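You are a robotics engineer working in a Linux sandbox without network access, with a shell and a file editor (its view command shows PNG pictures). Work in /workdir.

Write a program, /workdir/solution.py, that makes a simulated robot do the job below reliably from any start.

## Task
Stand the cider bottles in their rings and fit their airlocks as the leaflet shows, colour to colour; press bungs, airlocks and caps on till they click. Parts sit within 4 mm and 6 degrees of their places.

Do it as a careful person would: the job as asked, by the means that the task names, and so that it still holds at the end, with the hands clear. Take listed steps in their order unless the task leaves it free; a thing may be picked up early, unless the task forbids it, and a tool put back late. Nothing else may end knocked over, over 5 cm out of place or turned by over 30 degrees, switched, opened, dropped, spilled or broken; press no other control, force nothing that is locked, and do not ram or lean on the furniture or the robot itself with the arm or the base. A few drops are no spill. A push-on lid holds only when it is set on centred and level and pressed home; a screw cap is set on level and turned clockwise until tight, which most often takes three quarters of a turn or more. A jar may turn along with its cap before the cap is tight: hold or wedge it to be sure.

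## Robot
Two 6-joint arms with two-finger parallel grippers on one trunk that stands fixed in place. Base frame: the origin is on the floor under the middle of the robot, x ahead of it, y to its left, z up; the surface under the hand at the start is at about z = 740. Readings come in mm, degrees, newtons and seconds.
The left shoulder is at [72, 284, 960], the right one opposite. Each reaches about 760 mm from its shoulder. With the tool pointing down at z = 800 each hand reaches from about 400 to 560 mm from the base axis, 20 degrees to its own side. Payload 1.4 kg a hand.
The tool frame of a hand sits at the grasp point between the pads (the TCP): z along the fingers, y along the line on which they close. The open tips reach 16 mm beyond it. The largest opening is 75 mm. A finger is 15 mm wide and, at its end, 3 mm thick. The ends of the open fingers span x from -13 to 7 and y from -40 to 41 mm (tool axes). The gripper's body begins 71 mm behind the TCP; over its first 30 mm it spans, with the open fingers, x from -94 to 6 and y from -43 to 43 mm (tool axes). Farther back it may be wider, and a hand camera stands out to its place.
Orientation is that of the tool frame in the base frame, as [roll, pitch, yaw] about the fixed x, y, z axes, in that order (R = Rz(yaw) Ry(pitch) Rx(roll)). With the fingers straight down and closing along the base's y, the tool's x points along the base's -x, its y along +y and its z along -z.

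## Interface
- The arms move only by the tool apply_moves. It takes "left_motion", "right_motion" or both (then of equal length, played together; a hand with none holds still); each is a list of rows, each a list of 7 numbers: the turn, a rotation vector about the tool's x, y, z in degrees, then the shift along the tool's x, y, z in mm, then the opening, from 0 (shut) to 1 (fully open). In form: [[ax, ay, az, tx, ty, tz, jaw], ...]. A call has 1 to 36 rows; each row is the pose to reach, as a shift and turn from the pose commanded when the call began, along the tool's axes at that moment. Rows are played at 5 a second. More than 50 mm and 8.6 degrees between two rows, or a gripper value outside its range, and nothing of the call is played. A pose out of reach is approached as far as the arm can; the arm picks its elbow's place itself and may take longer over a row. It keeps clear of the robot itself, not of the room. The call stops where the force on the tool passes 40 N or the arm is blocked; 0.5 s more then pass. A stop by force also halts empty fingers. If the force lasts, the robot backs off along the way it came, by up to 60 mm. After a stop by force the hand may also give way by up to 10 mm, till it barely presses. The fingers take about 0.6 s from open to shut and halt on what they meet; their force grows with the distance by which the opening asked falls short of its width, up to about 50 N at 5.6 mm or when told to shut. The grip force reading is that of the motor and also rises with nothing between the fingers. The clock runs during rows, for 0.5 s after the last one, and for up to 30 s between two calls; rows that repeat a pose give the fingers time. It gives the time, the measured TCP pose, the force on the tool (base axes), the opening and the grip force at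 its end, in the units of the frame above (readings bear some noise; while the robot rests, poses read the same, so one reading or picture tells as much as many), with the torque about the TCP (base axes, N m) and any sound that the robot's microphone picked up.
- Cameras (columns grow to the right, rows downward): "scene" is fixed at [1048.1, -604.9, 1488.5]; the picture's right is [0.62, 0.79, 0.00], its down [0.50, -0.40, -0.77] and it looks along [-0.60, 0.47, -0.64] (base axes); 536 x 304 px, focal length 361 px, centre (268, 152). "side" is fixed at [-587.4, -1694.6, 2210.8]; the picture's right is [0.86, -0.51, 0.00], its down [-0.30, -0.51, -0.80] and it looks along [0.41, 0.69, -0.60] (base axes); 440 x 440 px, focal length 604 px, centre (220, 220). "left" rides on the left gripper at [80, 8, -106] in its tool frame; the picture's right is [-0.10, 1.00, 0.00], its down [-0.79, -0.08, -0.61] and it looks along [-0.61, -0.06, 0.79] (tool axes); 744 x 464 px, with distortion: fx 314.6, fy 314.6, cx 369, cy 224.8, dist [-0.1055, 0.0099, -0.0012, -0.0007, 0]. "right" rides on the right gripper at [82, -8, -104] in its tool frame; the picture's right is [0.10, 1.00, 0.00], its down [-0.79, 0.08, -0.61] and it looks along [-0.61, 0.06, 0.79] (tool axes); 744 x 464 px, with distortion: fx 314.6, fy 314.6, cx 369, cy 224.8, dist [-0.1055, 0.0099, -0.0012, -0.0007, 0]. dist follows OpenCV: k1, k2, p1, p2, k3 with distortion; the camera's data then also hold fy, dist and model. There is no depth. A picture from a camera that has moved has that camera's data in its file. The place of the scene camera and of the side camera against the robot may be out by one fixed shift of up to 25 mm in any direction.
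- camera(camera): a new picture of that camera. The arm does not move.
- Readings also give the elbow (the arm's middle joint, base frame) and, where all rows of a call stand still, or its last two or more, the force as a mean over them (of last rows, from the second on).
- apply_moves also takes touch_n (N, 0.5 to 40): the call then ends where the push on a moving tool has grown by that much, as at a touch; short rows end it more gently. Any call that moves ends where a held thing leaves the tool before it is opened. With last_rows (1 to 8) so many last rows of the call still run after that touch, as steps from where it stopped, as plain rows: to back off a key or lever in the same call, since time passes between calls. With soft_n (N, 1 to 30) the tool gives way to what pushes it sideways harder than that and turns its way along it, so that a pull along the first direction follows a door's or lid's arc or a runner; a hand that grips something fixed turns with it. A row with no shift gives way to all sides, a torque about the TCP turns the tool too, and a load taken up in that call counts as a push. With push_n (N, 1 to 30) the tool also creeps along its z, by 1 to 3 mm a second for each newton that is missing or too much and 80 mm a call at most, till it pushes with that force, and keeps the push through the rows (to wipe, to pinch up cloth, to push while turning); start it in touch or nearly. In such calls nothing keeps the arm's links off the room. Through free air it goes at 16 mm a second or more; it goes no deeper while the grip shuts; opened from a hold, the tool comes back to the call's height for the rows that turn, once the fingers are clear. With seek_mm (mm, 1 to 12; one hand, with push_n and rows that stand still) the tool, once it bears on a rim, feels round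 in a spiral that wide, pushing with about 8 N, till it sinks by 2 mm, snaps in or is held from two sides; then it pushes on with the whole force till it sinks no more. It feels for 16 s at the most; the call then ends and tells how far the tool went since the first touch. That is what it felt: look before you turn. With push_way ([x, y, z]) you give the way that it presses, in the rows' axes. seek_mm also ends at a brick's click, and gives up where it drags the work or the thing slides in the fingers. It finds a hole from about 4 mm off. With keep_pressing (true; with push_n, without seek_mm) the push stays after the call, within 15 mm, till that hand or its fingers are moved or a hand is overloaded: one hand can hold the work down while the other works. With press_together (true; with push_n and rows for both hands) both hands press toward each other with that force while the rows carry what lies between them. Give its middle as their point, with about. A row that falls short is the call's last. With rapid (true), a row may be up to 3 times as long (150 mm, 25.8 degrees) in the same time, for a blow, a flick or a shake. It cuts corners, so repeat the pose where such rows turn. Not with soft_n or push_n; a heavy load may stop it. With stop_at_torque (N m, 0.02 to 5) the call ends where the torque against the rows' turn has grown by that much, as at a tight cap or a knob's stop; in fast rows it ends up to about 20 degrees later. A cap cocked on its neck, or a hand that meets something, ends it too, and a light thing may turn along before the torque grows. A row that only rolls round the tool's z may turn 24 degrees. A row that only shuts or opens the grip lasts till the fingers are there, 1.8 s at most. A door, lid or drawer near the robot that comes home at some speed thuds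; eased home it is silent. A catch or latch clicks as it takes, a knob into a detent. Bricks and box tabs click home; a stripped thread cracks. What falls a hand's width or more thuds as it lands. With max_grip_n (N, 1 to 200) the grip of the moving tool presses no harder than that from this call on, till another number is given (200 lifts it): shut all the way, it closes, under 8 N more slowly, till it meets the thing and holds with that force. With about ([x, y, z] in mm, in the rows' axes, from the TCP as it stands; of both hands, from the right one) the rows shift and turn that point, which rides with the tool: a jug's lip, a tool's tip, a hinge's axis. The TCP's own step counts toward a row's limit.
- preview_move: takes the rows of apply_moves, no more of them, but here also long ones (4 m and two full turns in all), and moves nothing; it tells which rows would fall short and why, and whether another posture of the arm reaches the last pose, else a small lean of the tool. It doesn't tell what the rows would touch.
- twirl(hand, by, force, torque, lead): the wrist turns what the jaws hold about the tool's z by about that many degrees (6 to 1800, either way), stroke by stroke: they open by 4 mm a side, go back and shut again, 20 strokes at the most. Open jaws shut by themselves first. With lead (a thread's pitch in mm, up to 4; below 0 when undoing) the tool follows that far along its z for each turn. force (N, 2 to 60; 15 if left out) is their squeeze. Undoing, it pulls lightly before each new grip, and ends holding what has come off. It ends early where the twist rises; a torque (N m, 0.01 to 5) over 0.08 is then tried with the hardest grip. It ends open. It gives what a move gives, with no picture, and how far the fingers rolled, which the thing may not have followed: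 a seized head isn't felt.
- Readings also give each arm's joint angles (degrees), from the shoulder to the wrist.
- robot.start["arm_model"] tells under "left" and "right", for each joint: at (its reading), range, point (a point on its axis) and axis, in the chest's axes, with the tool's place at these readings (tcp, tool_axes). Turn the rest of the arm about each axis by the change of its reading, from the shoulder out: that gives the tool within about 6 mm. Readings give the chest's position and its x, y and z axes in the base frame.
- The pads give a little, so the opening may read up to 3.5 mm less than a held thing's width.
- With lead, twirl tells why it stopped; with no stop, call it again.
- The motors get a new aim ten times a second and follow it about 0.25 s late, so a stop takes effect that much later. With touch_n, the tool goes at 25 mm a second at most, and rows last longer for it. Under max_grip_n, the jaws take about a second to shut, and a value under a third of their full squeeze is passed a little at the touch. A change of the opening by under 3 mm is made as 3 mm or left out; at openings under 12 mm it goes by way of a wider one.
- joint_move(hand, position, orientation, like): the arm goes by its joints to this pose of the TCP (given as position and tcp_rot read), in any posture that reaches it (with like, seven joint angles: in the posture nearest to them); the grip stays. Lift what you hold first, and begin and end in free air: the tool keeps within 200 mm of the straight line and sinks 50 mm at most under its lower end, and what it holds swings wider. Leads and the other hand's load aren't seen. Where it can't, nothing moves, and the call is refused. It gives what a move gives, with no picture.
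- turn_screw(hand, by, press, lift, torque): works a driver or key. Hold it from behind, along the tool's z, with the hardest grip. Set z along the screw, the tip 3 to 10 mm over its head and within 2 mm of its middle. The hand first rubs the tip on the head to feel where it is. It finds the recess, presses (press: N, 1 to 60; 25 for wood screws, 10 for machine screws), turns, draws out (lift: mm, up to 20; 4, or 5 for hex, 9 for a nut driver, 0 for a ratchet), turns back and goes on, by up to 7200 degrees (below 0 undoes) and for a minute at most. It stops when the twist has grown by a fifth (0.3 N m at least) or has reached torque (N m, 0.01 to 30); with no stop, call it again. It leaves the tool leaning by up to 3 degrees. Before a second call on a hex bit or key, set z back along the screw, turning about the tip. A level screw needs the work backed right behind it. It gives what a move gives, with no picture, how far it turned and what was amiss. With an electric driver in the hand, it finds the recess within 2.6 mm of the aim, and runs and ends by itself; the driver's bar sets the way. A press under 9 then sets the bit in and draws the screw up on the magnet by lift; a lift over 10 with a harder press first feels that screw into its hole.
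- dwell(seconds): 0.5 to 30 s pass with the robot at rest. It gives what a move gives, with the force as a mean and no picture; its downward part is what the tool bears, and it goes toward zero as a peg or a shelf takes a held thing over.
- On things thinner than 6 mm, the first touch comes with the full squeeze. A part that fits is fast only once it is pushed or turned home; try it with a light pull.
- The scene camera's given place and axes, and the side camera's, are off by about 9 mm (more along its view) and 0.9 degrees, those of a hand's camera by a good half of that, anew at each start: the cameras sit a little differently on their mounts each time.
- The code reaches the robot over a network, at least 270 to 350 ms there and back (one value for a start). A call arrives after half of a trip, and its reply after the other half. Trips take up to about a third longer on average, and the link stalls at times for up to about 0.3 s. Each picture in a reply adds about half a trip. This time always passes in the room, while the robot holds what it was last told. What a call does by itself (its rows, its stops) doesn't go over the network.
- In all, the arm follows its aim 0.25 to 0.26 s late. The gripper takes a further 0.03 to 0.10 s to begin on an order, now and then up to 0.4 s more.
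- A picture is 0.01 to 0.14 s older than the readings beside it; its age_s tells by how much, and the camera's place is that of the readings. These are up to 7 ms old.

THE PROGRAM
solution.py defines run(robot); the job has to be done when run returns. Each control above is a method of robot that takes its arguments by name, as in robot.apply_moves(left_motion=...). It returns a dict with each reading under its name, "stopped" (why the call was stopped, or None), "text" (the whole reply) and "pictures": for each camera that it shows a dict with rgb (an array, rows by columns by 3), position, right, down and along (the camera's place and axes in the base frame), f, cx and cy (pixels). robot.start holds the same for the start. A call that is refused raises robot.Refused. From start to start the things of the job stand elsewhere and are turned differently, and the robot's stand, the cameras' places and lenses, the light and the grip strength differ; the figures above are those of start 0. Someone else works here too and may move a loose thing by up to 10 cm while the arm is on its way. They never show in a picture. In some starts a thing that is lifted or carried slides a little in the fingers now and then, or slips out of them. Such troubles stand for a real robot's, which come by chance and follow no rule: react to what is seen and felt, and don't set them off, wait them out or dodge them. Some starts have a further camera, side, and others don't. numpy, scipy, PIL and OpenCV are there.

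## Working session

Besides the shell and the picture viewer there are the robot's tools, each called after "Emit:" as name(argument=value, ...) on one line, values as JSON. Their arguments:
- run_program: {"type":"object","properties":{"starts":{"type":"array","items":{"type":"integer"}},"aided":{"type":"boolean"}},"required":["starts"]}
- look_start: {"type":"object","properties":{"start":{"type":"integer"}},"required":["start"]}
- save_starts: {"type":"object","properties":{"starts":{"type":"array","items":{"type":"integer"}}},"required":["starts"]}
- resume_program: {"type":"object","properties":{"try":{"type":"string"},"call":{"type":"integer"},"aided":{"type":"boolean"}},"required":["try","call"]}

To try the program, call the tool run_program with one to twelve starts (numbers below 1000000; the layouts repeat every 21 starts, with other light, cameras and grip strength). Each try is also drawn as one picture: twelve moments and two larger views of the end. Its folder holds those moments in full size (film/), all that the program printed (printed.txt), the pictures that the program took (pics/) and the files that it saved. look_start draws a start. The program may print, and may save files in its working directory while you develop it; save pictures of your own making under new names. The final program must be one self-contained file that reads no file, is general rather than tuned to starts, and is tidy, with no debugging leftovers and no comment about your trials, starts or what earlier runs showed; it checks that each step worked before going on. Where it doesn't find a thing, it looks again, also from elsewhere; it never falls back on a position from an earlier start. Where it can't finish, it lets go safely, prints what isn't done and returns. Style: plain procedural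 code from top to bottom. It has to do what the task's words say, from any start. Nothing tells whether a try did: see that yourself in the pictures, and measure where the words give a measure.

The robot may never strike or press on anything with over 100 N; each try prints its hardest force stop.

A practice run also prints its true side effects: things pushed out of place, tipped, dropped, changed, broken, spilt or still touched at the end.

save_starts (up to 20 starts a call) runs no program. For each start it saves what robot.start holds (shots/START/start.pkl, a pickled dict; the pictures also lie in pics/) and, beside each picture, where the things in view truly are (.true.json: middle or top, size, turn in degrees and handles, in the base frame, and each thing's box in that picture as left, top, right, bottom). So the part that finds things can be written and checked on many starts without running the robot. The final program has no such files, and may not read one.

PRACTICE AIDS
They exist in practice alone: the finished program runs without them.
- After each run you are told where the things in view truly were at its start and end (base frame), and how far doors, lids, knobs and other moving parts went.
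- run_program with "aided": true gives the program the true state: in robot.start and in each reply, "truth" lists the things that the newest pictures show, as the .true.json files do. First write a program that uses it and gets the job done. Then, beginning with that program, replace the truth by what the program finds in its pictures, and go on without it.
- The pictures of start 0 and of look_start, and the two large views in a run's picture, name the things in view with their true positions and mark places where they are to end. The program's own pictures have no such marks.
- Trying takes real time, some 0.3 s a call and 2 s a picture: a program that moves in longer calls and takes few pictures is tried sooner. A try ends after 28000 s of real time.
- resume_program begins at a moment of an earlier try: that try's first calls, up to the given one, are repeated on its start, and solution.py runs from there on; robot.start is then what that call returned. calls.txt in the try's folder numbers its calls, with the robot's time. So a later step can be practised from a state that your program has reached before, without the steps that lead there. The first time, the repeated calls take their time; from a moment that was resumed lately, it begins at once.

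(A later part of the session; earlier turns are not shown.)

```bash
cd /workdir && cat src/4_plan.py
```

```text
# ---------------------------------------------------------------- collisions

def finger_balls():
    balls = []
    for z in (14.5, 7, 0, -12, -24, -37, -52):
        r = np.interp(z, [-55, -35, -12.7, 14.5], [11.3, 8.3, 3.6, 1.5])
        back = np.interp(z, [-52, -45, -10, 14.5], [-60, -55, -26, -6.5])
        balls += [[x, r, z, r] for x in np.linspace(6 - r, back + r, 3)]
    return np.array(balls)


# The hand as balls (x, y, z, radius) in the tool frame: one finger, then palm, wrist and camera.
FINGER_BALLS = finger_balls()
HAND_BALLS = np.array([[x, y, -86, 17] for x in (-9, -33, -57, -81) for y in (-28, 0, 28)]
                      + [[-86, y, -68, 11] for y in (-32, 0, 32)] + [[-44, y, -118, 30] for y in (-15, 15)]
                      + [[-44, 0, -166, 36], [15, 0, -112, 18], [50, 0, -112, 18]]
                      + [[x, y, z, r] for x, z, r in ((88, -116, 15), (76, -102, 12)) for y in (-8, 8)])
STACK_SPARE = 4
TABLE_SLAB = Record(pose=(np.array([0, 0, TABLE - 500]), np.eye(3)), half=np.array([3e3, 3e3, 500]), spare=0)
# The robot's own platform, trunk and shoulders, with the room that it keeps from them.
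BODY = [Record(pose=(np.array(centre), np.eye(3)), half=np.array(half), spare=spare) for centre, half, spare in (
    ((0, 0, 828), (142, 412, 5), 40), ((0, 0, 1200), (40, 400), 50),
    ((60, 300, 950), (60, 120), 14), ((60, -300, 950), (60, 120), 14))]


def solids_of(thing, spare, pose=None, stack=None):
    """Boxes (three half sizes) and cylinders (two) that stand for a thing, with the room to spare round them."""
    pose = pose or thing.pose
    if thing.kind == "rack":
        return [Record(pose=compose(pose, (15 * Z, np.eye(3))), half=np.array([90, 30, 15]), spare=spare)]
    solids = []
    for k, kind in enumerate(stack or thing.stack):
        for radius, low, high in CYLINDERS[kind]:
            centre = Z * ((SEAT[kind] if k else 0) + (low + high) / 2)
            solids.append(Record(pose=compose(pose, (centre, np.eye(3))), half=np.array([radius, (high - low) / 2]),
                                 spare=spare))
    return solids


def tray_pose():
    rings = [the("ring", colour).pose[0] for colour in COLOURS]
    span = max((a - b for a in rings for b in rings), key=norm)
    return np.r_[np.mean(rings, axis=0)[:2], TABLE], turn(Z * heading(span))


def scene(*without):
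    """Everything else that an arm could hit; to get at a part that is hemmed in, it may nudge light things."""
    solids, nudge = [TABLE_SLAB], max((thing.nudge for thing in without), default=0)
    if all(the("ring", colour).pose for colour in COLOURS):
        solids += [Record(pose=tray_pose(), half=np.array(half), spare=0) for half in ([150, 47, 20], [176, 10, 6])]
    if world.leaflet:
        solids.append(Record(pose=world.leaflet[0], half=world.leaflet[1], spare=0))
    for thing in world.things:
        if thing.pose and not thing.holder and thing not in without:
            solids += solids_of(thing, {"bottle": STACK_SPARE, "ring": 0}.get(thing.kind, -nudge))
    return solids


def gaps(points, radii, solids, enough=70):
    """Distance of each ball from the nearest solid."""
    flat, radii = points.reshape(-1, 3), np.broadcast_to(radii, points.shape[:-1]).ravel()
    nearest = np.full(len(flat), float(enough))
    for solid in solids:
        (centre, R), size = solid.pose, norm(solid.half) + solid.spare
        near = np.flatnonzero(flat[:, 2] - radii < centre[2] + size + nearest)
        near = near[norm(flat[near] - centre) - radii[near] < size + nearest[near]]
        local = np.abs((flat[near] - centre) @ R)
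        beyond = (np.c_[norm(local[:, :2]), local[:, 2]] if len(solid.half) == 2 else local) - solid.half
        distance = norm(np.maximum(beyond, 0)) + np.minimum(beyond.max(1), 0) - radii[near] - solid.spare
        nearest[near] = np.minimum(nearest[near], distance)
    return nearest.reshape(points.shape[:-1])


def balls_of(kind, pose):
    """Balls that fill a round thing."""
    balls = []
    for radius, low, high in CYLINDERS[kind]:
        r = min(radius, (high - low) / 2, 12)
        hoop = (radius - r) * level(np.arange(0, 360, 45.0 if radius > r else 360.0))
        balls += [np.r_[pose[0] + pose[1] @ (point + Z * h), r]
                  for h in np.linspace(low + r, high - r, int((high - low) / 30) + 2) for point in hoop]
    return np.array(balls)


def joints_for(arm, p, R):
    """About the joint readings at which the tool truly has these poses."""
    shift, back = invert(foot_error(arm))
    return inverse(arm, shift + p @ back.T, back @ R) - joint_error(arm, HOME)


def freedom(q):
    """Degrees to the nearest joint limit."""
    return np.minimum(q - LIMITS[0], LIMITS[1] - q).min(-1)


def clearance(arm, p, R, width, solids, load=None):
    """Least distance of arm, hand and load from the solids at each tool pose; very low out of reach."""
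    q = joints_for(arm, p, R)
    room, fine = np.full(len(p), -99.0), freedom(q) > -1.5
    if fine.any():
        p, R, q, width = p[fine], R[fine], q[fine], np.broadcast_to(width, fine.shape)[fine]
        balls = np.vstack([FINGER_BALLS, FINGER_BALLS * [1, -1, 1, 1], HAND_BALLS] + ([] if load is None else [load]))
        sides = np.sign(balls[:, 1]) * (np.arange(len(balls)) < 2 * len(FINGER_BALLS))
        centres = balls[:, :3] + (width[:, None] * sides / 2)[..., None] * Y
        ahead = level(q[:, 0])
        pitch = q[:, 1:4].sum(1)[:, None]
        upper, last, out = (np.sin(a) * ahead + np.cos(a) * Z for a in np.radians([q[:, 1:2], pitch, pitch - 90]))
        elbow = arm.base + LINKS[0, 0] * ahead + LINKS[1, 2] * upper
        wrist = p - R @ LINKS[5] - LINKS[3, 2] * last
        motor = wrist + 70 * last + 60 * out
        links = [motor, elbow - 100 * upper, wrist + 37 * last, *np.linspace(elbow, wrist, 7)]
        hand = p[:, None] + centres @ R.transpose(0, 2, 1)
        least = gaps(np.hstack([hand, np.stack(links, 1)]), np.r_[balls[:, 3], 46, [40] * 9], solids).min(1)
        close = norm(hand[..., :2].mean(1) * [1, 0.45]) < 380
        least[close] -= 99 * (gaps(hand[close], balls[:, 3], BODY, 1).min(1) < 0)
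        room[fine] = least
    return room


# ---------------------------------------------------------------- paths

# A hand's place: heading, distance and height from its shoulder's axis, azimuth against that heading, tilt and bank.
PLACE_SCALE = np.array([7, 1, 1, 3, 4, 3.0])


def place_of(arm, pose):
    p, R = pose
    yaw, azimuth, bank = heading(p - arm.base), heading(R[:, 1]) - 90, np.degrees(np.arcsin(R[2, 1]))
    tilt = np.degrees(np.arctan2(R[:, 2] @ level(azimuth), -R[:, 0] @ level(azimuth)))
    return np.array([yaw, norm((p - arm.base)[:2]), p[2], wrap(azimuth - yaw), tilt, bank])


def poses_at(arm, places):
    yaw, distance, height, swing, tilt, bank = np.moveaxis(places, -1, 0)
    p = arm.base * [1, 1, 0] + level(yaw) * distance[..., None] + Z * height[..., None]
    return p, aimed(yaw + swing, tilt, bank)


def own_side(arm, yaw, distance, height, swing, tilt):
    """A place whose angles count outward from the robot's middle."""
    return np.array([arm.side * yaw, distance, height, arm.side * swing, tilt, 0.0])


def parking(arm):
    return own_side(arm, 35, 250, 1100, 0, 28)


def detours(place, upright):
    """A place itself, then places above and behind it, some with the hand turned straight ahead."""
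    shifts = np.c_[block((0, -12, 12), (0, -50, -110, -180, -250), (0, 50, 110, 170, 230, 290)), np.zeros((90, 3))]
    turns = [(0, place[4])] if upright else [(0, 22), (0, 45), (place[3] * 0.7, 40)]
    return np.vstack([place + shifts] + [(place + shifts) * [1, 1, 1, 0, 0, 0] + [0, 0, 0, *t, 0] for t in turns])


def find_path(arm, start, goal, width, solids, load=None, upright=False, margins=(40, 22, 10)):
    """Places along a short way from start to goal that keeps well clear of everything; None if there is none."""
    solids = solids + [Record(pose=TABLE_SLAB.pose, half=TABLE_SLAB.half, spare=15)]
    ends = np.array([start, goal])
    end_room = clearance(arm, *poses_at(arm, ends), width, solids, load)
    if end_room[1] < -25:
        return None

    def room_along(a, b):
        """The least room on the way, apart from what has to be put up with near the ends."""
        steps = a + np.linspace(0, 1, int(norm((b - a) * PLACE_SCALE) / 14) + 3)[1:, None] * (b - a)
        away = norm((steps[:, None] - ends) * PLACE_SCALE)
        excused = np.where(away < 30, end_room, np.maximum(end_room, 0) + 0.2 * away).min(1) - 1.5
        room = clearance(arm, *poses_at(arm, steps), width, solids, load)
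        return np.min(room, where=room < excused, initial=70)

    if room_along(start, goal) > 40:
        return ends
    vias = [detours(end, upright) for end in ends]
    rooms = [np.r_[70, clearance(arm, *poses_at(arm, via[1:]), width, solids, load)] for via in vias]
    known = [np.arange(len(via)) == 0 for via in vias]
    first, last = (norm((via - via[0]) * PLACE_SCALE) + 50 * ~at_end for via, at_end in zip(vias, known))
    lengths = first[:, None] + last + norm((vias[0][:, None] - vias[1]) * PLACE_SCALE)
    order = np.transpose(np.unravel_index(np.argsort(lengths, axis=None), lengths.shape))
    for margin in margins:
        tries = skip = 0
        for pair in order[(rooms[0][order[:, 0]] > margin) & (rooms[1][order[:, 1]] > margin)]:
            for via, room, done, k in zip(vias, rooms, known, pair):
                if not done[k] and min(rooms[0][pair[0]], rooms[1][pair[1]]) > margin:
                    room[k], done[k] = room_along(via[0], via[k]), True
            if min(rooms[0][pair[0]], rooms[1][pair[1]]) > margin and (skip := skip - 1) < 0:
                if room_along(vias[0][pair[0]], vias[1][pair[1]]) > margin:
                    return [start] + [via[k] for via, k in zip(vias, pair) if k] + [goal]
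                tries += 1
                skip = tries ** 2 // 100
    return None


# ---------------------------------------------------------------- grasps

# Where each kind is held: height on its axis, how far beyond the TCP that point lies, and the squeeze (N).
HOLD = {"bottle": (131.5, 4, 40), "bung": (20.5, 10, 14), "airlock": (42, 4, 22), "float": (33, 9, 14),
        "cap": (11, 10, 12)}
GIRTH = {"bottle": 34, "bung": 34, "airlock": 34, "float": 22, "cap": 40}
BELLY = (62, 66)                                                              # height and girth on a bottle that lies
MOUTH = {"bottle": 21, "bung": 145, "airlock": 159, "float": 225, "cap": 225}  # where a foot enters, over the tray
RELEASE = dict(SEAT, float=206)                                               # where that foot is let go
PRESS = {"bung": (26, 19), "airlock": (60, 54), "cap": (14, 22)}                # height pressed at, and the opening
PRESS_GAP = {"bung": 18, "airlock": 42, "cap": 18}                            # where the hand looks first, above that
LEAN = {"bottle": 0.3, "bung": 1.5, "airlock": 3, "float": 1, "cap": 1.5}     # how far a part may lean when set on
HOVER, STANDOFF = 14, 65                                                      # over a mouth, and back from a grasp
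HOOK = 13                                                                     # a cap's lean as it is hooked on
EASY = 8                                                                      # the highest cost of an easy grasp
BOTTLE_WEIGHT, TOWING_PUSH = 4.3, 3.5
# Height and girth at which to take a part that is upside down, and the tilt that the hand needs to tip it over.
UPSIDE_DOWN = {"bung": (15, 34, 36), "airlock": (42, 34, 28), "float": (11, 22, 28), "cap": (3, 40, 40)}


def way_back(R, kind=None):
    """The direction in which a hand draws back from a grasp; from a bottle, so that the label stays in view."""
    return unit(0.55 * R[..., 0] + 0.15 * Z - R[..., 2] if kind == "bottle" else Z - R[..., 2])


def upright_tilt(axis):
    """The tool's tilt at which this direction of the tool frame points up."""
    return np.degrees(np.arctan2(-axis[..., 0], -axis[..., 2]))


def ground_frame(pose):
    """A level frame at a thing's foot, turned with it if it lies."""
    return pose[0], np.eye(3) if is_standing(pose) else turn(Z * heading(-pose[1][:, 2]))


def grasp_choices(kind, pose, towards, awkward):
    """Columns of: azimuth, tilt, bank, skew of the jaws, height on the thing's axis, girth there, mm short of it."""
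    height, girth, tilts = HOLD[kind][0], GIRTH[kind], np.r_[-32:36:4, 36:57:2.0]
    if is_standing(pose):
        if pose[1][2, 2] < 0:
            height, girth, _ = UPSIDE_DOWN[kind]
        azimuths, holds = towards + np.arange(-110, 111, 10.0), [(height, girth)]
        shorts = girth * np.array([0, 0.17, 0.26][:2 + awkward])
        banks, skews = [0], [0]
    else:
        azimuths = heading(-pose[1][:, 2]) + np.array([0, 180])
        holds = [BELLY if kind == "bottle" else (height, girth)]
        banks, skews, shorts = [0], [0], [0]
        if awkward and kind == "airlock":
            holds += [(56, girth), (72, girth), (21, 17), (15, 17)]
        if awkward:
            banks, skews = [0, -10, 10, -20, 20, -28, 28], [0, -15, 15, -30, 30, -42, 42]
    grid = np.meshgrid(azimuths, tilts, banks, skews, np.arange(len(holds)), shorts)
    azimuth, tilt, bank, skew, hold, short = (a.ravel() for a in grid)
    return np.vstack([azimuth + skew, tilt, bank, skew, np.array(holds).T[:, hold], short])


def grasps(arm, thing, pose, solids, awkward=False):
    """The ways to take a thing that are in reach and clear, the best first."""
    kind, towards = thing.kind, heading(pose[0] - arm.base)
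    azimuth, tilt, bank, skew, height, girth, short = choices = grasp_choices(kind, pose, towards, awkward)
    R = aimed(azimuth, tilt, bank)
    depth = np.minimum(HOLD[kind][1] + np.abs(bank) / 3.5, 11)
    point = pose[0] + pose[1][:, 2] * height[:, None]
    p = point - R[..., 2] * depth[:, None] - level(azimuth) * short[:, None]
    q = joints_for(arm, p, R)
    keep = (freedom(q) > 2 - awkward) & ((short == 0) | (norm((p - arm.base)[:, :2]) > 560))
    own, above = solids_of(thing, 0, pose), [solid for solid in solids if solid is not TABLE_SLAB]
    if skew.any():
        foot = CYLINDERS[kind][0][0]
        for at, radius in ((foot, foot), (LENGTH[kind] - RADIUS[kind], RADIUS[kind])):
            squared = point + level(heading(pose[1][:, 2]) + skew) * (at - height)[:, None]
            keep &= gaps(squared, radius, above) > gaps(pose[0] + pose[1][:, 2] * at, radius, above, 0) - 5
        keep &= (np.abs(skew) <= 15) | (height == 56) | (girth < GIRTH[kind])
    p, R, point, q = p[keep], R[keep], point[keep], q[keep]
    azimuth, tilt, bank, skew, height, girth, short = choices[:, keep]
    found, low = [], p
    for extra in (20, 9):
        width = np.minimum(girth / np.cos(np.radians(skew)) + 15 * np.abs(np.tan(np.radians(skew))) + extra, 75)
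        shut = np.where(skew == 0, girth + 8, width)
        over_table = clearance(arm, low, R, width, [TABLE_SLAB])
        lift = np.clip(1.5 - over_table, 0, 3.5 * (awkward and not is_standing(pose)))
        p = low + Z * lift[:, None]
        fine = (over_table + lift > 1) & (clearance(arm, p, R, shut, own) > 0.5)
        if awkward and kind == "airlock":
            fine &= (girth == GIRTH[kind]) | (clearance(arm, p, R, girth, own[-1:]) > 0)
        room = np.where(fine, 70.0, -99.0)
        for back in (0, 15, 35, STANDOFF):
            ok = room > 1
            way = p[ok] + back * way_back(R[ok], kind)
            room[ok] = np.minimum(room[ok], clearance(arm, way, R[ok], width[ok], above) - back / 15)
        cost = np.abs(wrap(azimuth - towards)) / 60 + np.abs(tilt - (34 if kind == "bottle" else 15)) / 20
        cost += 12 / np.clip(room, 1, 14) + (extra < 20) + 6 / freedom(q) + np.maximum(37 - q[:, 2], 0) / 7
        cost += short / 2 + lift + (bank / 12) ** 2 + (skew / 18) ** 2 + 2 * (girth < GIRTH[kind]) + (height == 15)
        if pose[1][2, 2] < -0.75:  # the arm by the tray has the most room to tip it over
            cost += 9 * (np.abs(tilt - 12) < UPSIDE_DOWN[kind][2]) + 3 * (arm is not nearest_arm(tray_pose()[0]))
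        cost += np.random.default_rng(thing.failures).uniform(-1, 1, len(cost)) * min(thing.failures, 3) / 2
        for k in np.flatnonzero(room > 1):
            square = compose(invert((p[k], R[k])), (point[k], turn(Z * skew[k])))
            found.append(Record(arm=arm, width=width[k], girth=girth[k], cost=cost[k],
                                tool=compose(invert(ground_frame(pose)), (p[k], R[k])),
                                held=compose(square, (pose[0] - point[k], pose[1]))))
    return sorted(found, key=lambda grasp: grasp.cost)


def holding(held, foot, R):
    """Tool pose(s) that put a held thing's foot here."""
    return foot - R @ held[0], R


def fitting(arm, kind, held, base, solids, spare=6):
    """The best (cost, tool rotation) with which to fit a held thing to the stack at base; None if there is none."""
    tilt = upright_tilt(held[1][:, 2])
    if not spare - 28 < tilt < 92 - 2 * spare:
        return None
    swing, best_tilt = np.arange(-60, 61, 10.0), 66 if tilt > 58 else 34 if kind == "bottle" else min(tilt, 30)
    azimuth = heading(base - arm.base) + swing
    low, R = holding(held, base + Z * RELEASE[kind], aimed(azimuth, tilt))
    high = low + Z * (MOUTH[kind] + HOVER + 4 - RELEASE[kind])
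    room = np.minimum(clearance(arm, low, R, GIRTH[kind] + 20, solids),
                      clearance(arm, high - 30 * level(azimuth), R, GIRTH[kind], solids, balls_of(kind, held)))
    if kind == "cap":
        hooked = holding(held, base + Z * MOUTH[kind], aimed(azimuth, tilt + HOOK))
        room = np.minimum(room, clearance(arm, *hooked, GIRTH[kind] + 20, solids))
    slack = freedom(joints_for(arm, high, R))
    cost = np.abs(swing) / 40 + 20 / np.clip(room, 1, 25) + 10 / np.maximum(slack, 1) + abs(tilt - best_tilt) / 13
    cost[(room < spare / 2) | (slack < spare)] = np.inf
    return (cost.min(), R[cost.argmin()]) if np.isfinite(cost.min()) else None


def direct_grasps(thing, pose, base, here, there):
    """The grasps with which one hand can take a thing and fit it, or stand it up, among the solids here and there."""
    found = []
    for arm in world.arms:
        fits = {}
        for grasp in grasps(arm, thing, pose, here) if norm((base - arm.base)[:2]) < 640 else []:
            key = round(upright_tilt(grasp.held[1][:, 2]))
            if grasp.cost > EASY:
                break
            if is_fallen_bottle(thing, pose):
                fits[key] = (10, None) if 0 < key < 71 else None
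            elif key not in fits:
                fits[key] = fitting(arm, thing.kind, grasp.held, base, there)
            if fits[key]:
                grasp.cost += fits[key][0]
                found.append(grasp)
    return sorted(found, key=lambda grasp: grasp.cost)


def first_reachable(thing, options, solids):
    """The first of these grasps to which there is a way from afar."""
    shut = []
    for grasp in options:
        p, R = compose(ground_frame(thing.pose), grasp.tool)
        if len(shut) < 10 and not any(arm is grasp.arm and norm(angles(R @ other.T)) < 14 for arm, other in shut):
            goal = place_of(grasp.arm, (p + STANDOFF * way_back(R, thing.kind), R))
            if find_path(grasp.arm, parking(grasp.arm), goal, grasp.width, solids) is not None:
                return grasp
            shut.append((grasp.arm, R))
    return None


def any_grasps(thing, solids):
    """The grasps of either hand, with awkward ones if need be; the best first."""
    found = []
    for awkward in (False, True):
        found += [grasp for arm in world.arms for grasp in grasps(arm, thing, thing.pose, solids, awkward)]
        if any(grasp.cost < EASY for grasp in found):
            break
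    return sorted(found, key=lambda grasp: grasp.cost)


def any_grasp(thing, solids):
    return first_reachable(thing, any_grasps(thing, solids), solids)


def towing(thing, solids):
    """The arm, tool pose and pull with which shut fingers can drag a low part from beyond reach; None if they can't."""
    arm, middle, radius = nearest_arm(thing.pose[0]), middle_of(thing), RADIUS[thing.kind]
    outward = heading(middle - arm.base)
    if middle[2] > TABLE + 20 or norm((middle - arm.base)[:2]) < 620:
        return None
    R = np.array([aimed(outward + swing, tilt) @ turn(Z * roll)
                  for swing in (0, -10, 10) for tilt in range(40, 69, 2) for roll in range(-90, 91, 15)])
    pulls = [-length * level(outward + swing) for length in (50, 70, 90) for swing in (0, 25, -25, 50, -50)]
    pulls = [pull for pull in pulls if gaps(np.linspace(middle, middle + pull, 8), radius, solids[1:]).min() > 10]
    pulls = [pull for pull in pulls if any(grasp.cost < EASY + 3 * thing.failures for grasp in grasps(
        arm, thing, moved(thing.pose, np.r_[pull, 0 * X]), solids, thing.failures > 1))]
    for beyond in (radius + 6, radius + 3, 8):
        for pull in pulls:
            p = middle + Z * (middle[2] - TABLE) - unit(pull) * beyond - R[..., 2] * 14
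            slack = freedom(joints_for(arm, p + 10 * Z, R))
            room = np.min([clearance(arm, p + share * pull, R, 0, solids) for share in (0, 0.5, 1)], axis=0)
            best = np.minimum(room, slack).argmax()
            if min(room[best], slack[best]) > 2.5:
                return arm, (p[best], R[best]), pull
    return None


def pressing(kind, base, solids, handy):
    """The arm, tool pose and opening with which best to press a part home."""
    height, width = PRESS[kind]
    swing, tilt = (a.ravel() for a in np.meshgrid(np.arange(-40, 41, 10.0), np.arange(4, 45, 2.0)))
    options = []
    for arm in world.arms:
        R = aimed(heading(base - arm.base) + swing, tilt)
        p = base + Z * (SEAT[kind] + height) - R @ ([0, 0, 4] if kind == "airlock" else [4, 0, 14.6])
        slack = freedom(joints_for(arm, p + Z * PRESS_GAP[kind], R))
        room = clearance(arm, p, R, width, solids)
        cost = np.abs(swing) / 20 + tilt / 10 + (arm is not handy)
        cost += 20 / np.clip(room, 1, 25) + 8 / np.maximum(slack, 1)
        options += [(cost[k], arm, (p[k], R[k])) for k in np.flatnonzero((room > 4) & (slack > 4))]
    if not options:
        raise Setback("no room to press it")
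    return min(options, key=lambda option: option[0])[1:] + (width,)


def nearest_arm(point):
    return min(world.arms, key=lambda arm: norm(point - arm.base))


def vantages(point, azimuth, distances):
    """Arms and tool poses with a clear, close view of a point, looking about along this azimuth; the best first."""
    swing, tilt, back = (a.ravel() for a in np.meshgrid(np.arange(-110, 111, 10.0), (10, 25, 40), distances))
    solids, options = scene(), []
    for arm in world.arms:
        looking = heading(point - arm.base) + swing
        R = aimed(looking, tilt)
        p = point - R[..., 2] * back[:, None]
        sight = gaps(np.linspace(p + R @ arm.mount[0], point, 12)[:9], 0, solids[1:]).min(0)
        cost = np.abs(wrap(looking - azimuth)) / 25 + np.abs(swing) / 80 + np.abs(tilt - 25) / 20 + back / 100
        cost += 3 * (sight < 8) + arm.parked
        fine = (clearance(arm, p, R, 75, solids) > 22) & (freedom(joints_for(arm, p, R)) > 6)
        options += [(cost[k], arm, (p[k], R[k])) for k in np.flatnonzero(fine)]
    return [option[1:] for option in sorted(options, key=lambda option: option[0])]


def table_grid():
    """Points on the part of the table over which the things are spread."""
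    centre, R = tray_pose()
    spread = (np.array([middle_of(thing) for thing in world.things if thing.pose]) - centre) @ R
    xs, ys = (np.linspace(low, high, int((high - low) / 24) + 2) for low, high in zip(spread.min(0)[:2], spread.max(0)))
    return centre + block(xs, ys, (0,)) @ R.T


def ways_to_rest(thing):
    """The ways to set a held thing down: its lean once it rests, and the tool's tilt, which may fall short of that."""
    kind, upright, ways = thing.kind, upright_tilt(thing.pose[1][:, 2]), []
    fallen = [sign * lean for lean in FALLEN[kind] for sign in (1, -1)] + [180] * (kind in UPSIDE_DOWN)
    steepest = 66 if kind == "bottle" else 50
    for lean in fallen + [0] * (kind != "airlock"):
        tilt = wrap(upright + lean)
        slack = {"bottle": 10, "cap": 0 if lean % 180 else 26}.get(kind, 26 if lean % 180 else 4)
        near = np.clip(tilt, -26, steepest)
        near = tilt + np.clip(near - tilt, -slack, slack) if abs(near - tilt) > 3 else tilt
        if (-34 if slack else -43) < near < steepest + 7:
            effort = {0: 0, 180: 20}.get(lean, {"airlock": 0, "bottle": 20, "cap": 10}.get(kind, 4))
            effort += 4 * (kind == "bung" and abs(lean) == 90)
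            ways.append((lean, near, abs(near - tilt) / 8 + effort))
    return ways


def resting_place(arm, thing, base, later, keep_clear=None):
    """Where to put a held thing so that it is easy to fit: its poses on release and at rest, the tool's rotation."""
    kind, here, width, load = thing.kind, scene(), min(arm.width + 20, 75), balls_of(thing.kind, thing.pose)
    room = gaps(world.table + 20 * Z, 0, [solid for solid in here + later if solid is not TABLE_SLAB], 120)
    spots, room = world.table[room > 50], room[room > 50]
    shared = np.max([norm((spots - other.base)[:, :2]) for other in world.arms], axis=0) < 500
    k, swing = (a.ravel() for a in np.meshgrid(np.arange(len(spots)), np.arange(-100, 101, 20.0)))
    azimuth, outward = heading(spots[k] - arm.base) + swing, (spots[k] - nearest_arm(base).base) * [1, 1, 0]
    tries = []
    for lean, tilt, effort in ways_to_rest(thing):
        held_lean = tilt - upright_tilt(thing.pose[1][:, 2])
        forth, _, up = resting(kind, 0 * X, 0, held_lean)[0]
        R = aimed(azimuth, tilt)
        p = holding(thing.pose, spots[k] + forth * level(azimuth) + up * Z, R)[0]
        cost = effort + np.abs(swing) / 80 + 150 / room[k] + shared[k] + np.abs(norm(outward) - 350) / 60
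        cost += 8 / np.clip(freedom(joints_for(arm, p, R)), 0.1, 20)
        if lean % 180:
            cost += 3 * np.maximum(0.3 + np.sign(lean) * (level(azimuth) * unit(outward)).sum(1), 0)
        cost += np.random.default_rng(thing.failures).uniform(0, 1, len(cost)) * min(thing.failures, 3) / 3
        if keep_clear:
            cost += 9 * (norm((spots[k] - middle_of(keep_clear))[:, :2]) < 230)
        order = np.argsort(cost)[:600]
        over_table = clearance(arm, p[order], R[order], width, [TABLE_SLAB])
        rise = np.clip(0.2 - over_table.max(), 0, 8)  # where the fingertips would reach the table first
        fine = over_table + rise > 0
        for lift in (25, 60):
            fine &= clearance(arm, p[order] + Z * (rise + lift), R[order], width, here, load) > 18
        tries += [(cost[j] + 4 * rise, resting(kind, spots[k[j]] + Z * rise, azimuth[j], held_lean),
                   resting(kind, spots[k[j]], azimuth[j], lean), R[j]) for j in order[fine][:60:4]]
    if not tries:
        raise Setback("no free place to put it down")
    rated = []
    for cost, released, pose, R in sorted(tries, key=lambda t: t[0]):
        onward = direct_grasps(thing, pose, base, here + later, later)
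        rated.append((cost / 2 + (onward[0].cost if onward else 50), released, pose, R))
        if sum(rating[0] < 50 for rating in rated) >= 4:
            break
    return min(rated, key=lambda rating: rating[0])[1:]
```

```bash
cd /workdir && cat src/5_move.py
```

```text
# ---------------------------------------------------------------- moving

def ask(control, **arguments):
    """Call one of the robot's controls and count the clicks heard."""
    reply = control(**arguments)
    world.clicks += "snap" in str(reply.get("heard"))
    return reply


def tool_pose(arm):
    return true_pose(arm, read_joints(arm))


def readings_for(arm, pose):
    q = inverse(arm, *compose(invert(foot_error(arm)), pose))
    return q - joint_error(arm, q)


def bearing(arm, q, point):
    """How far the soft joints must be commanded beyond q to push down with 1 N at this point."""
    return -COMPLIANCE * np.degrees(jacobian(arm, q, point)[2]) / 1000


def command_for(arm, pose):
    q = readings_for(arm, pose)
    return q + arm.trim - arm.burden * bearing(arm, q, pose[0])


def within_limits(q):
    """Joint angles that come near q, the shoulder and wrist making up for an elbow that can't straighten."""
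    excess = max(LIMITS[0, 2] + 3 - q[2], 0)
    return np.clip(q + excess * np.array([0, -0.49, 1, -0.51, 0, 0]), LIMITS[0] + 0.3, LIMITS[1] - 0.3)


def take_up_rest(arm):
    """Count the next rows from where the arm has come to rest."""
    arm.trim = np.zeros(6)
    arm.command = command_for(arm, tool_pose(arm))


def halted(arm, reason):
    if arm.load and "left the tool" in reason:
        lose_load(arm)
        reason = "it slipped from the fingers"
    take_up_rest(arm)
    raise Setback(reason)


def play(arm, commands, **options):
    """Send joint commands as rows; a call that is stopped or falls short is a setback."""
    rows, last = [], arm.command
    for q in map(within_limits, commands):
        p, R = compose(invert(forward(arm, last)), forward(arm, q))
        count = int(max(norm(p) / 44, norm(angles(R)) / 7.6, np.abs(q - last).max() / 10)) + 1
        rows += [last + (q - last) * (k + 1) / count for k in range(count)]
        last = q
    for k in range(0, len(rows), 36):
        origin = invert(forward(arm, arm.command))
        steps = [compose(origin, forward(arm, q)) for q in rows[k:k + 36]]
        motion = [[*angles(R).tolist(), *p.tolist(), arm.jaw] for p, R in steps]
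        reply = ask(world.robot.apply_moves, **{arm.name + "_motion": motion}, **options)
        take_readings(reply)
        arm.command, arm.parked = rows[k:k + 36][-1], False
        if reply["stopped"] or "out of reach" in reply["text"]:
            halted(arm, reply["stopped"] or "out of reach")


def eased(count):
    return (1 - np.cos(np.pi * np.arange(1, count + 1) / count)) / 2


def glide(arm, pose, step=10):
    """Go straight to a true pose, so many mm a row; a stretched arm gets longer to come to rest."""
    start = tool_pose(arm)
    twist = np.r_[pose[0] - start[0], angles(pose[1] @ start[1].T)]
    count = int(max(norm(twist[:3]) / step, norm(twist[3:]) / 4)) + 2
    commands = [command_for(arm, moved(start, twist * share)) for share in eased(count)]
    play(arm, commands + commands[-1:] * (2 if commands[-1][2] < 36 else 0))


def settle(arm, pose, tolerance, tries=3):
    """Work off what the soft joints fall short of a true pose; its height counts half."""
    for _ in range(tries):
        if norm((tool_pose(arm)[0] - pose[0]) * [1, 1, 0.5]) < tolerance:
            break
        arm.trim = arm.trim + 0.7 * (within_limits(readings_for(arm, pose)) - read_joints(arm))
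        arm.trim /= max(np.abs(arm.trim).max() / 4, 1)
        play(arm, [command_for(arm, pose)])


def room_at(arm, pose, width, *ignored):
    return clearance(arm, pose[0][None], pose[1][None], width, scene(*ignored))[0]


def way_to(arm, pose):
    load = arm.load and balls_of(arm.load.kind, arm.load.pose)
    return find_path(arm, place_of(arm, tool_pose(arm)), place_of(arm, pose), arm.width, scene(), load, arm.burden > 0)


def travel(arm, pose):
    """Go to a true pose round all that is in the way, the other arm having made room."""
    for other in world.arms:
        if other is not arm and not other.parked and not other.load:
            park(other)
    path = way_to(arm, pose)
    if path is None and not arm.load and not arm.parked:
        park(arm)
        path = way_to(arm, pose)
    if path is None:
        raise Setback("no free way")
    follow(arm, path)


def follow(arm, path):
    arm.trim = np.zeros(6)
    for a, b in zip(path, path[1:]):
        p, R = poses_at(arm, np.linspace(a, b, 10))
        rows = max(norm(np.diff(p, axis=0)).sum() / 24, sum(norm(angles(A.T @ B)) for A, B in zip(R, R[1:])) / 4.5)
        places = a + eased(int(rows * (1.4 if arm.burden else 1)) + 3)[:, None] * (b - a)
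        play(arm, [command_for(arm, pose) for pose in zip(*poses_at(arm, places))])
        drift, goal = tool_pose(arm)[0] - p[-1], arm.command
        if norm(drift) > 20:
            halted(arm, "the arm is off its course")
        if norm(drift) > 5 and not arm.burden:  # the pose from which the robot counts its rows has shifted
            arm.command = inverse(arm, *moved(forward(arm, goal), np.r_[drift, 0 * X]))
            play(arm, [goal])


def park(arm):
    """Take an arm up and out of the way."""
    start, goal = place_of(arm, tool_pose(arm)), parking(arm)
    path = find_path(arm, start, goal, arm.width, scene(), margins=(40, 22, 10, 0, -15))
    follow(arm, [start, start + [0, -20, 60, 0, 0, 0], goal] if path is None else path)
    arm.parked = True


def set_jaws(arm, width, **options):
    arm.jaw = float(np.clip(width / 75, 0, 1))
    play(arm, [arm.command] * 3, **options)


# ---------------------------------------------------------------- looking

# Places from which a hand surveys the table: heading, distance, height, swing and tilt.
SURVEY = [(45, 260, 1040, 0, 11), (0, 260, 1040, 0, 11), (-45, 280, 1040, 0, 12), (-40, 420, 1060, 0, 27),
          (-10, 420, 1060, 0, 27), (22, 400, 1060, 0, 25), (0, 380, 1040, -50, 30), (-20, 380, 1040, 50, 30)]
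MORE_SURVEY = [(85, 280, 1040, 0, 12), (55, 420, 1060, 0, 27), (70, 380, 1040, 50, 30), (25, 530, 1010, 0, 37),
               (0, 530, 1010, 0, 37), (-25, 530, 1010, 0, 37), (-20, 220, 1040, 0, 10)]


def snapshot(arm):
    return make_view(arm, ask(world.robot.camera, camera=arm.name)["pictures"][arm.name])


def stations(places, arms):
    return [(arm, poses_at(arm, own_side(arm, *place))) for arm in arms for place in places]


def views_from(posts):
    """Pictures from those of these arms and tool poses that can be reached."""
    views = []
    for arm, pose in posts:
        if room_at(arm, pose, 75) > 15 and way_to(arm, pose) is not None:
            arm.jaw = 1.0
            travel(arm, pose)
            views.append(snapshot(arm))
    return views


def survey():
    """Map the table with both hand cameras."""
    views = []
    for arm in sorted(world.arms, key=lambda arm: arm.side * arm.reading[0][1]):
        views.append(snapshot(arm))
        park(arm)
    views += views_from(stations(SURVEY, world.arms))
    map_table(views)
    for arm in world.arms[::-1]:
        if not all(thing.pose for thing in world.things):
            more = views_from(stations(MORE_SURVEY, [arm]))
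            for view in more:
                study(view)
            views = more + views
            locate_missing(views, SURE)
    locate_missing(views, LIKELY)
    if not all(the("ring", colour).pose for colour in COLOURS):
        raise Setback("the three rings are not found")
    world.table = table_grid()


def search(thing):
    """Look for a thing: first from close to where it was last seen, then from all round."""
    thing.lost, posts, views = False, stations(SURVEY + MORE_SURVEY, world.arms), []
    if thing.last_seen is not None:
        spot = np.r_[thing.last_seen[:2], TABLE + LENGTH[thing.kind]]
        posts.sort(key=lambda post: norm(post[1][0] + 250 * post[1][1][:, 2] - spot))
        outward = heading(spot - nearest_arm(spot).base)
        posts[:0] = [post for swing in (0, 70, -70) for post in vantages(spot, outward + swing, (130, 200))[:1]]
    for post in posts:
        for view in views_from([post]):
            study(view)
            views.insert(0, view)
            if len(views) in (2, 3, 5, 8, 12, 18) and locate(thing, views, least=SURE):
                return
    if not locate(thing, views):
        thing.failures += 2
        raise Setback("not found")


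def forget(thing):
    if thing.pose:
        thing.last_seen = tool_pose(thing.holder)[0] if thing.holder else middle_of(thing)
    thing.pose = thing.holder = thing.seat = None
    thing.lost, thing.laid_ready = True, False


def look(arm, *wanted):
    """Take a picture and follow all things in it, also those that have moved; try harder for the wanted ones."""
    view = snapshot(arm)
    study(view)
    for thing in world.things:
        loose = not (thing.holder or thing.seat or thing.kind == "ring")
        if thing.pose and thing.holder in (None, arm) and not thing.seen:
            memory = remember()
            if thing in wanted:
                loosen(thing, [6, 1.5, 6, 5, 15, 5] if thing.holder else
                       [6, 6, 0, 0, 0, 0] if is_standing(thing.pose) else [6, 6, 2, 4, 4, 15])
                thing.seen = track(view, thing)
            if not thing.seen:
                restore(memory)
                if loose and outline(view, thing, thing.pose).share > 0.6:
                    thing.seen = locate(thing, [view], middle_of(thing), LIKELY if thing in wanted else PLAIN)
                if not thing.seen:
                    restore(memory)
                place_camera(view)
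                mark_hidden(view)
        if loose and thing in wanted and thing.seen and thing.seen.score < 0.75:
            thing.seen = find_better(view, thing) or thing.seen
    if arm.load and not (arm.load.seen and arm.load.seen.score > 0.72):
        arm.load.seen = find_slid(view, arm.load) or arm.load.seen
    return view


def look_at(point, azimuth, *wanted):
    """Look at a point from close by, about along this azimuth."""
    for arm, pose in vantages(point, azimuth, (70, 130))[:12]:
        if way_to(arm, pose) is not None:
            arm.jaw = 1.0
            travel(arm, pose)
            return look(arm, *wanted)
    raise Setback("no place to look from")


def inspect(thing):
    """Tell a thing's ends apart: look along a float, or across a fallen bottle, till a picture leaves no doubt."""
    thing.ends_known, axis = True, turn(Z * 90 * (thing.kind == "bottle")) @ thing.pose[1][:, 2]
    middle = on_axis(thing, 55 if thing.kind == "bottle" else LENGTH["float"] / 2)
    outward = middle - nearest_arm(middle).base
    azimuth = heading(outward if is_standing(thing.pose) else axis * np.sign(axis @ outward))
    for swing in (0, 25, -25, 180):
        view = look_at(middle, azimuth + swing, thing)
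        thing.ends_known, reverse = True, swung(thing.pose, middle, 180 * thing.pose[1][:, 1])
        if not thing.seen and not refit(view, thing, [reverse], [4, 4, 0.8, 1, 1, 5 * (not is_standing(reverse))], 0.6):
            return forget(thing)
        if ends_agree(view, thing, thing.pose) > 0:
            return
```

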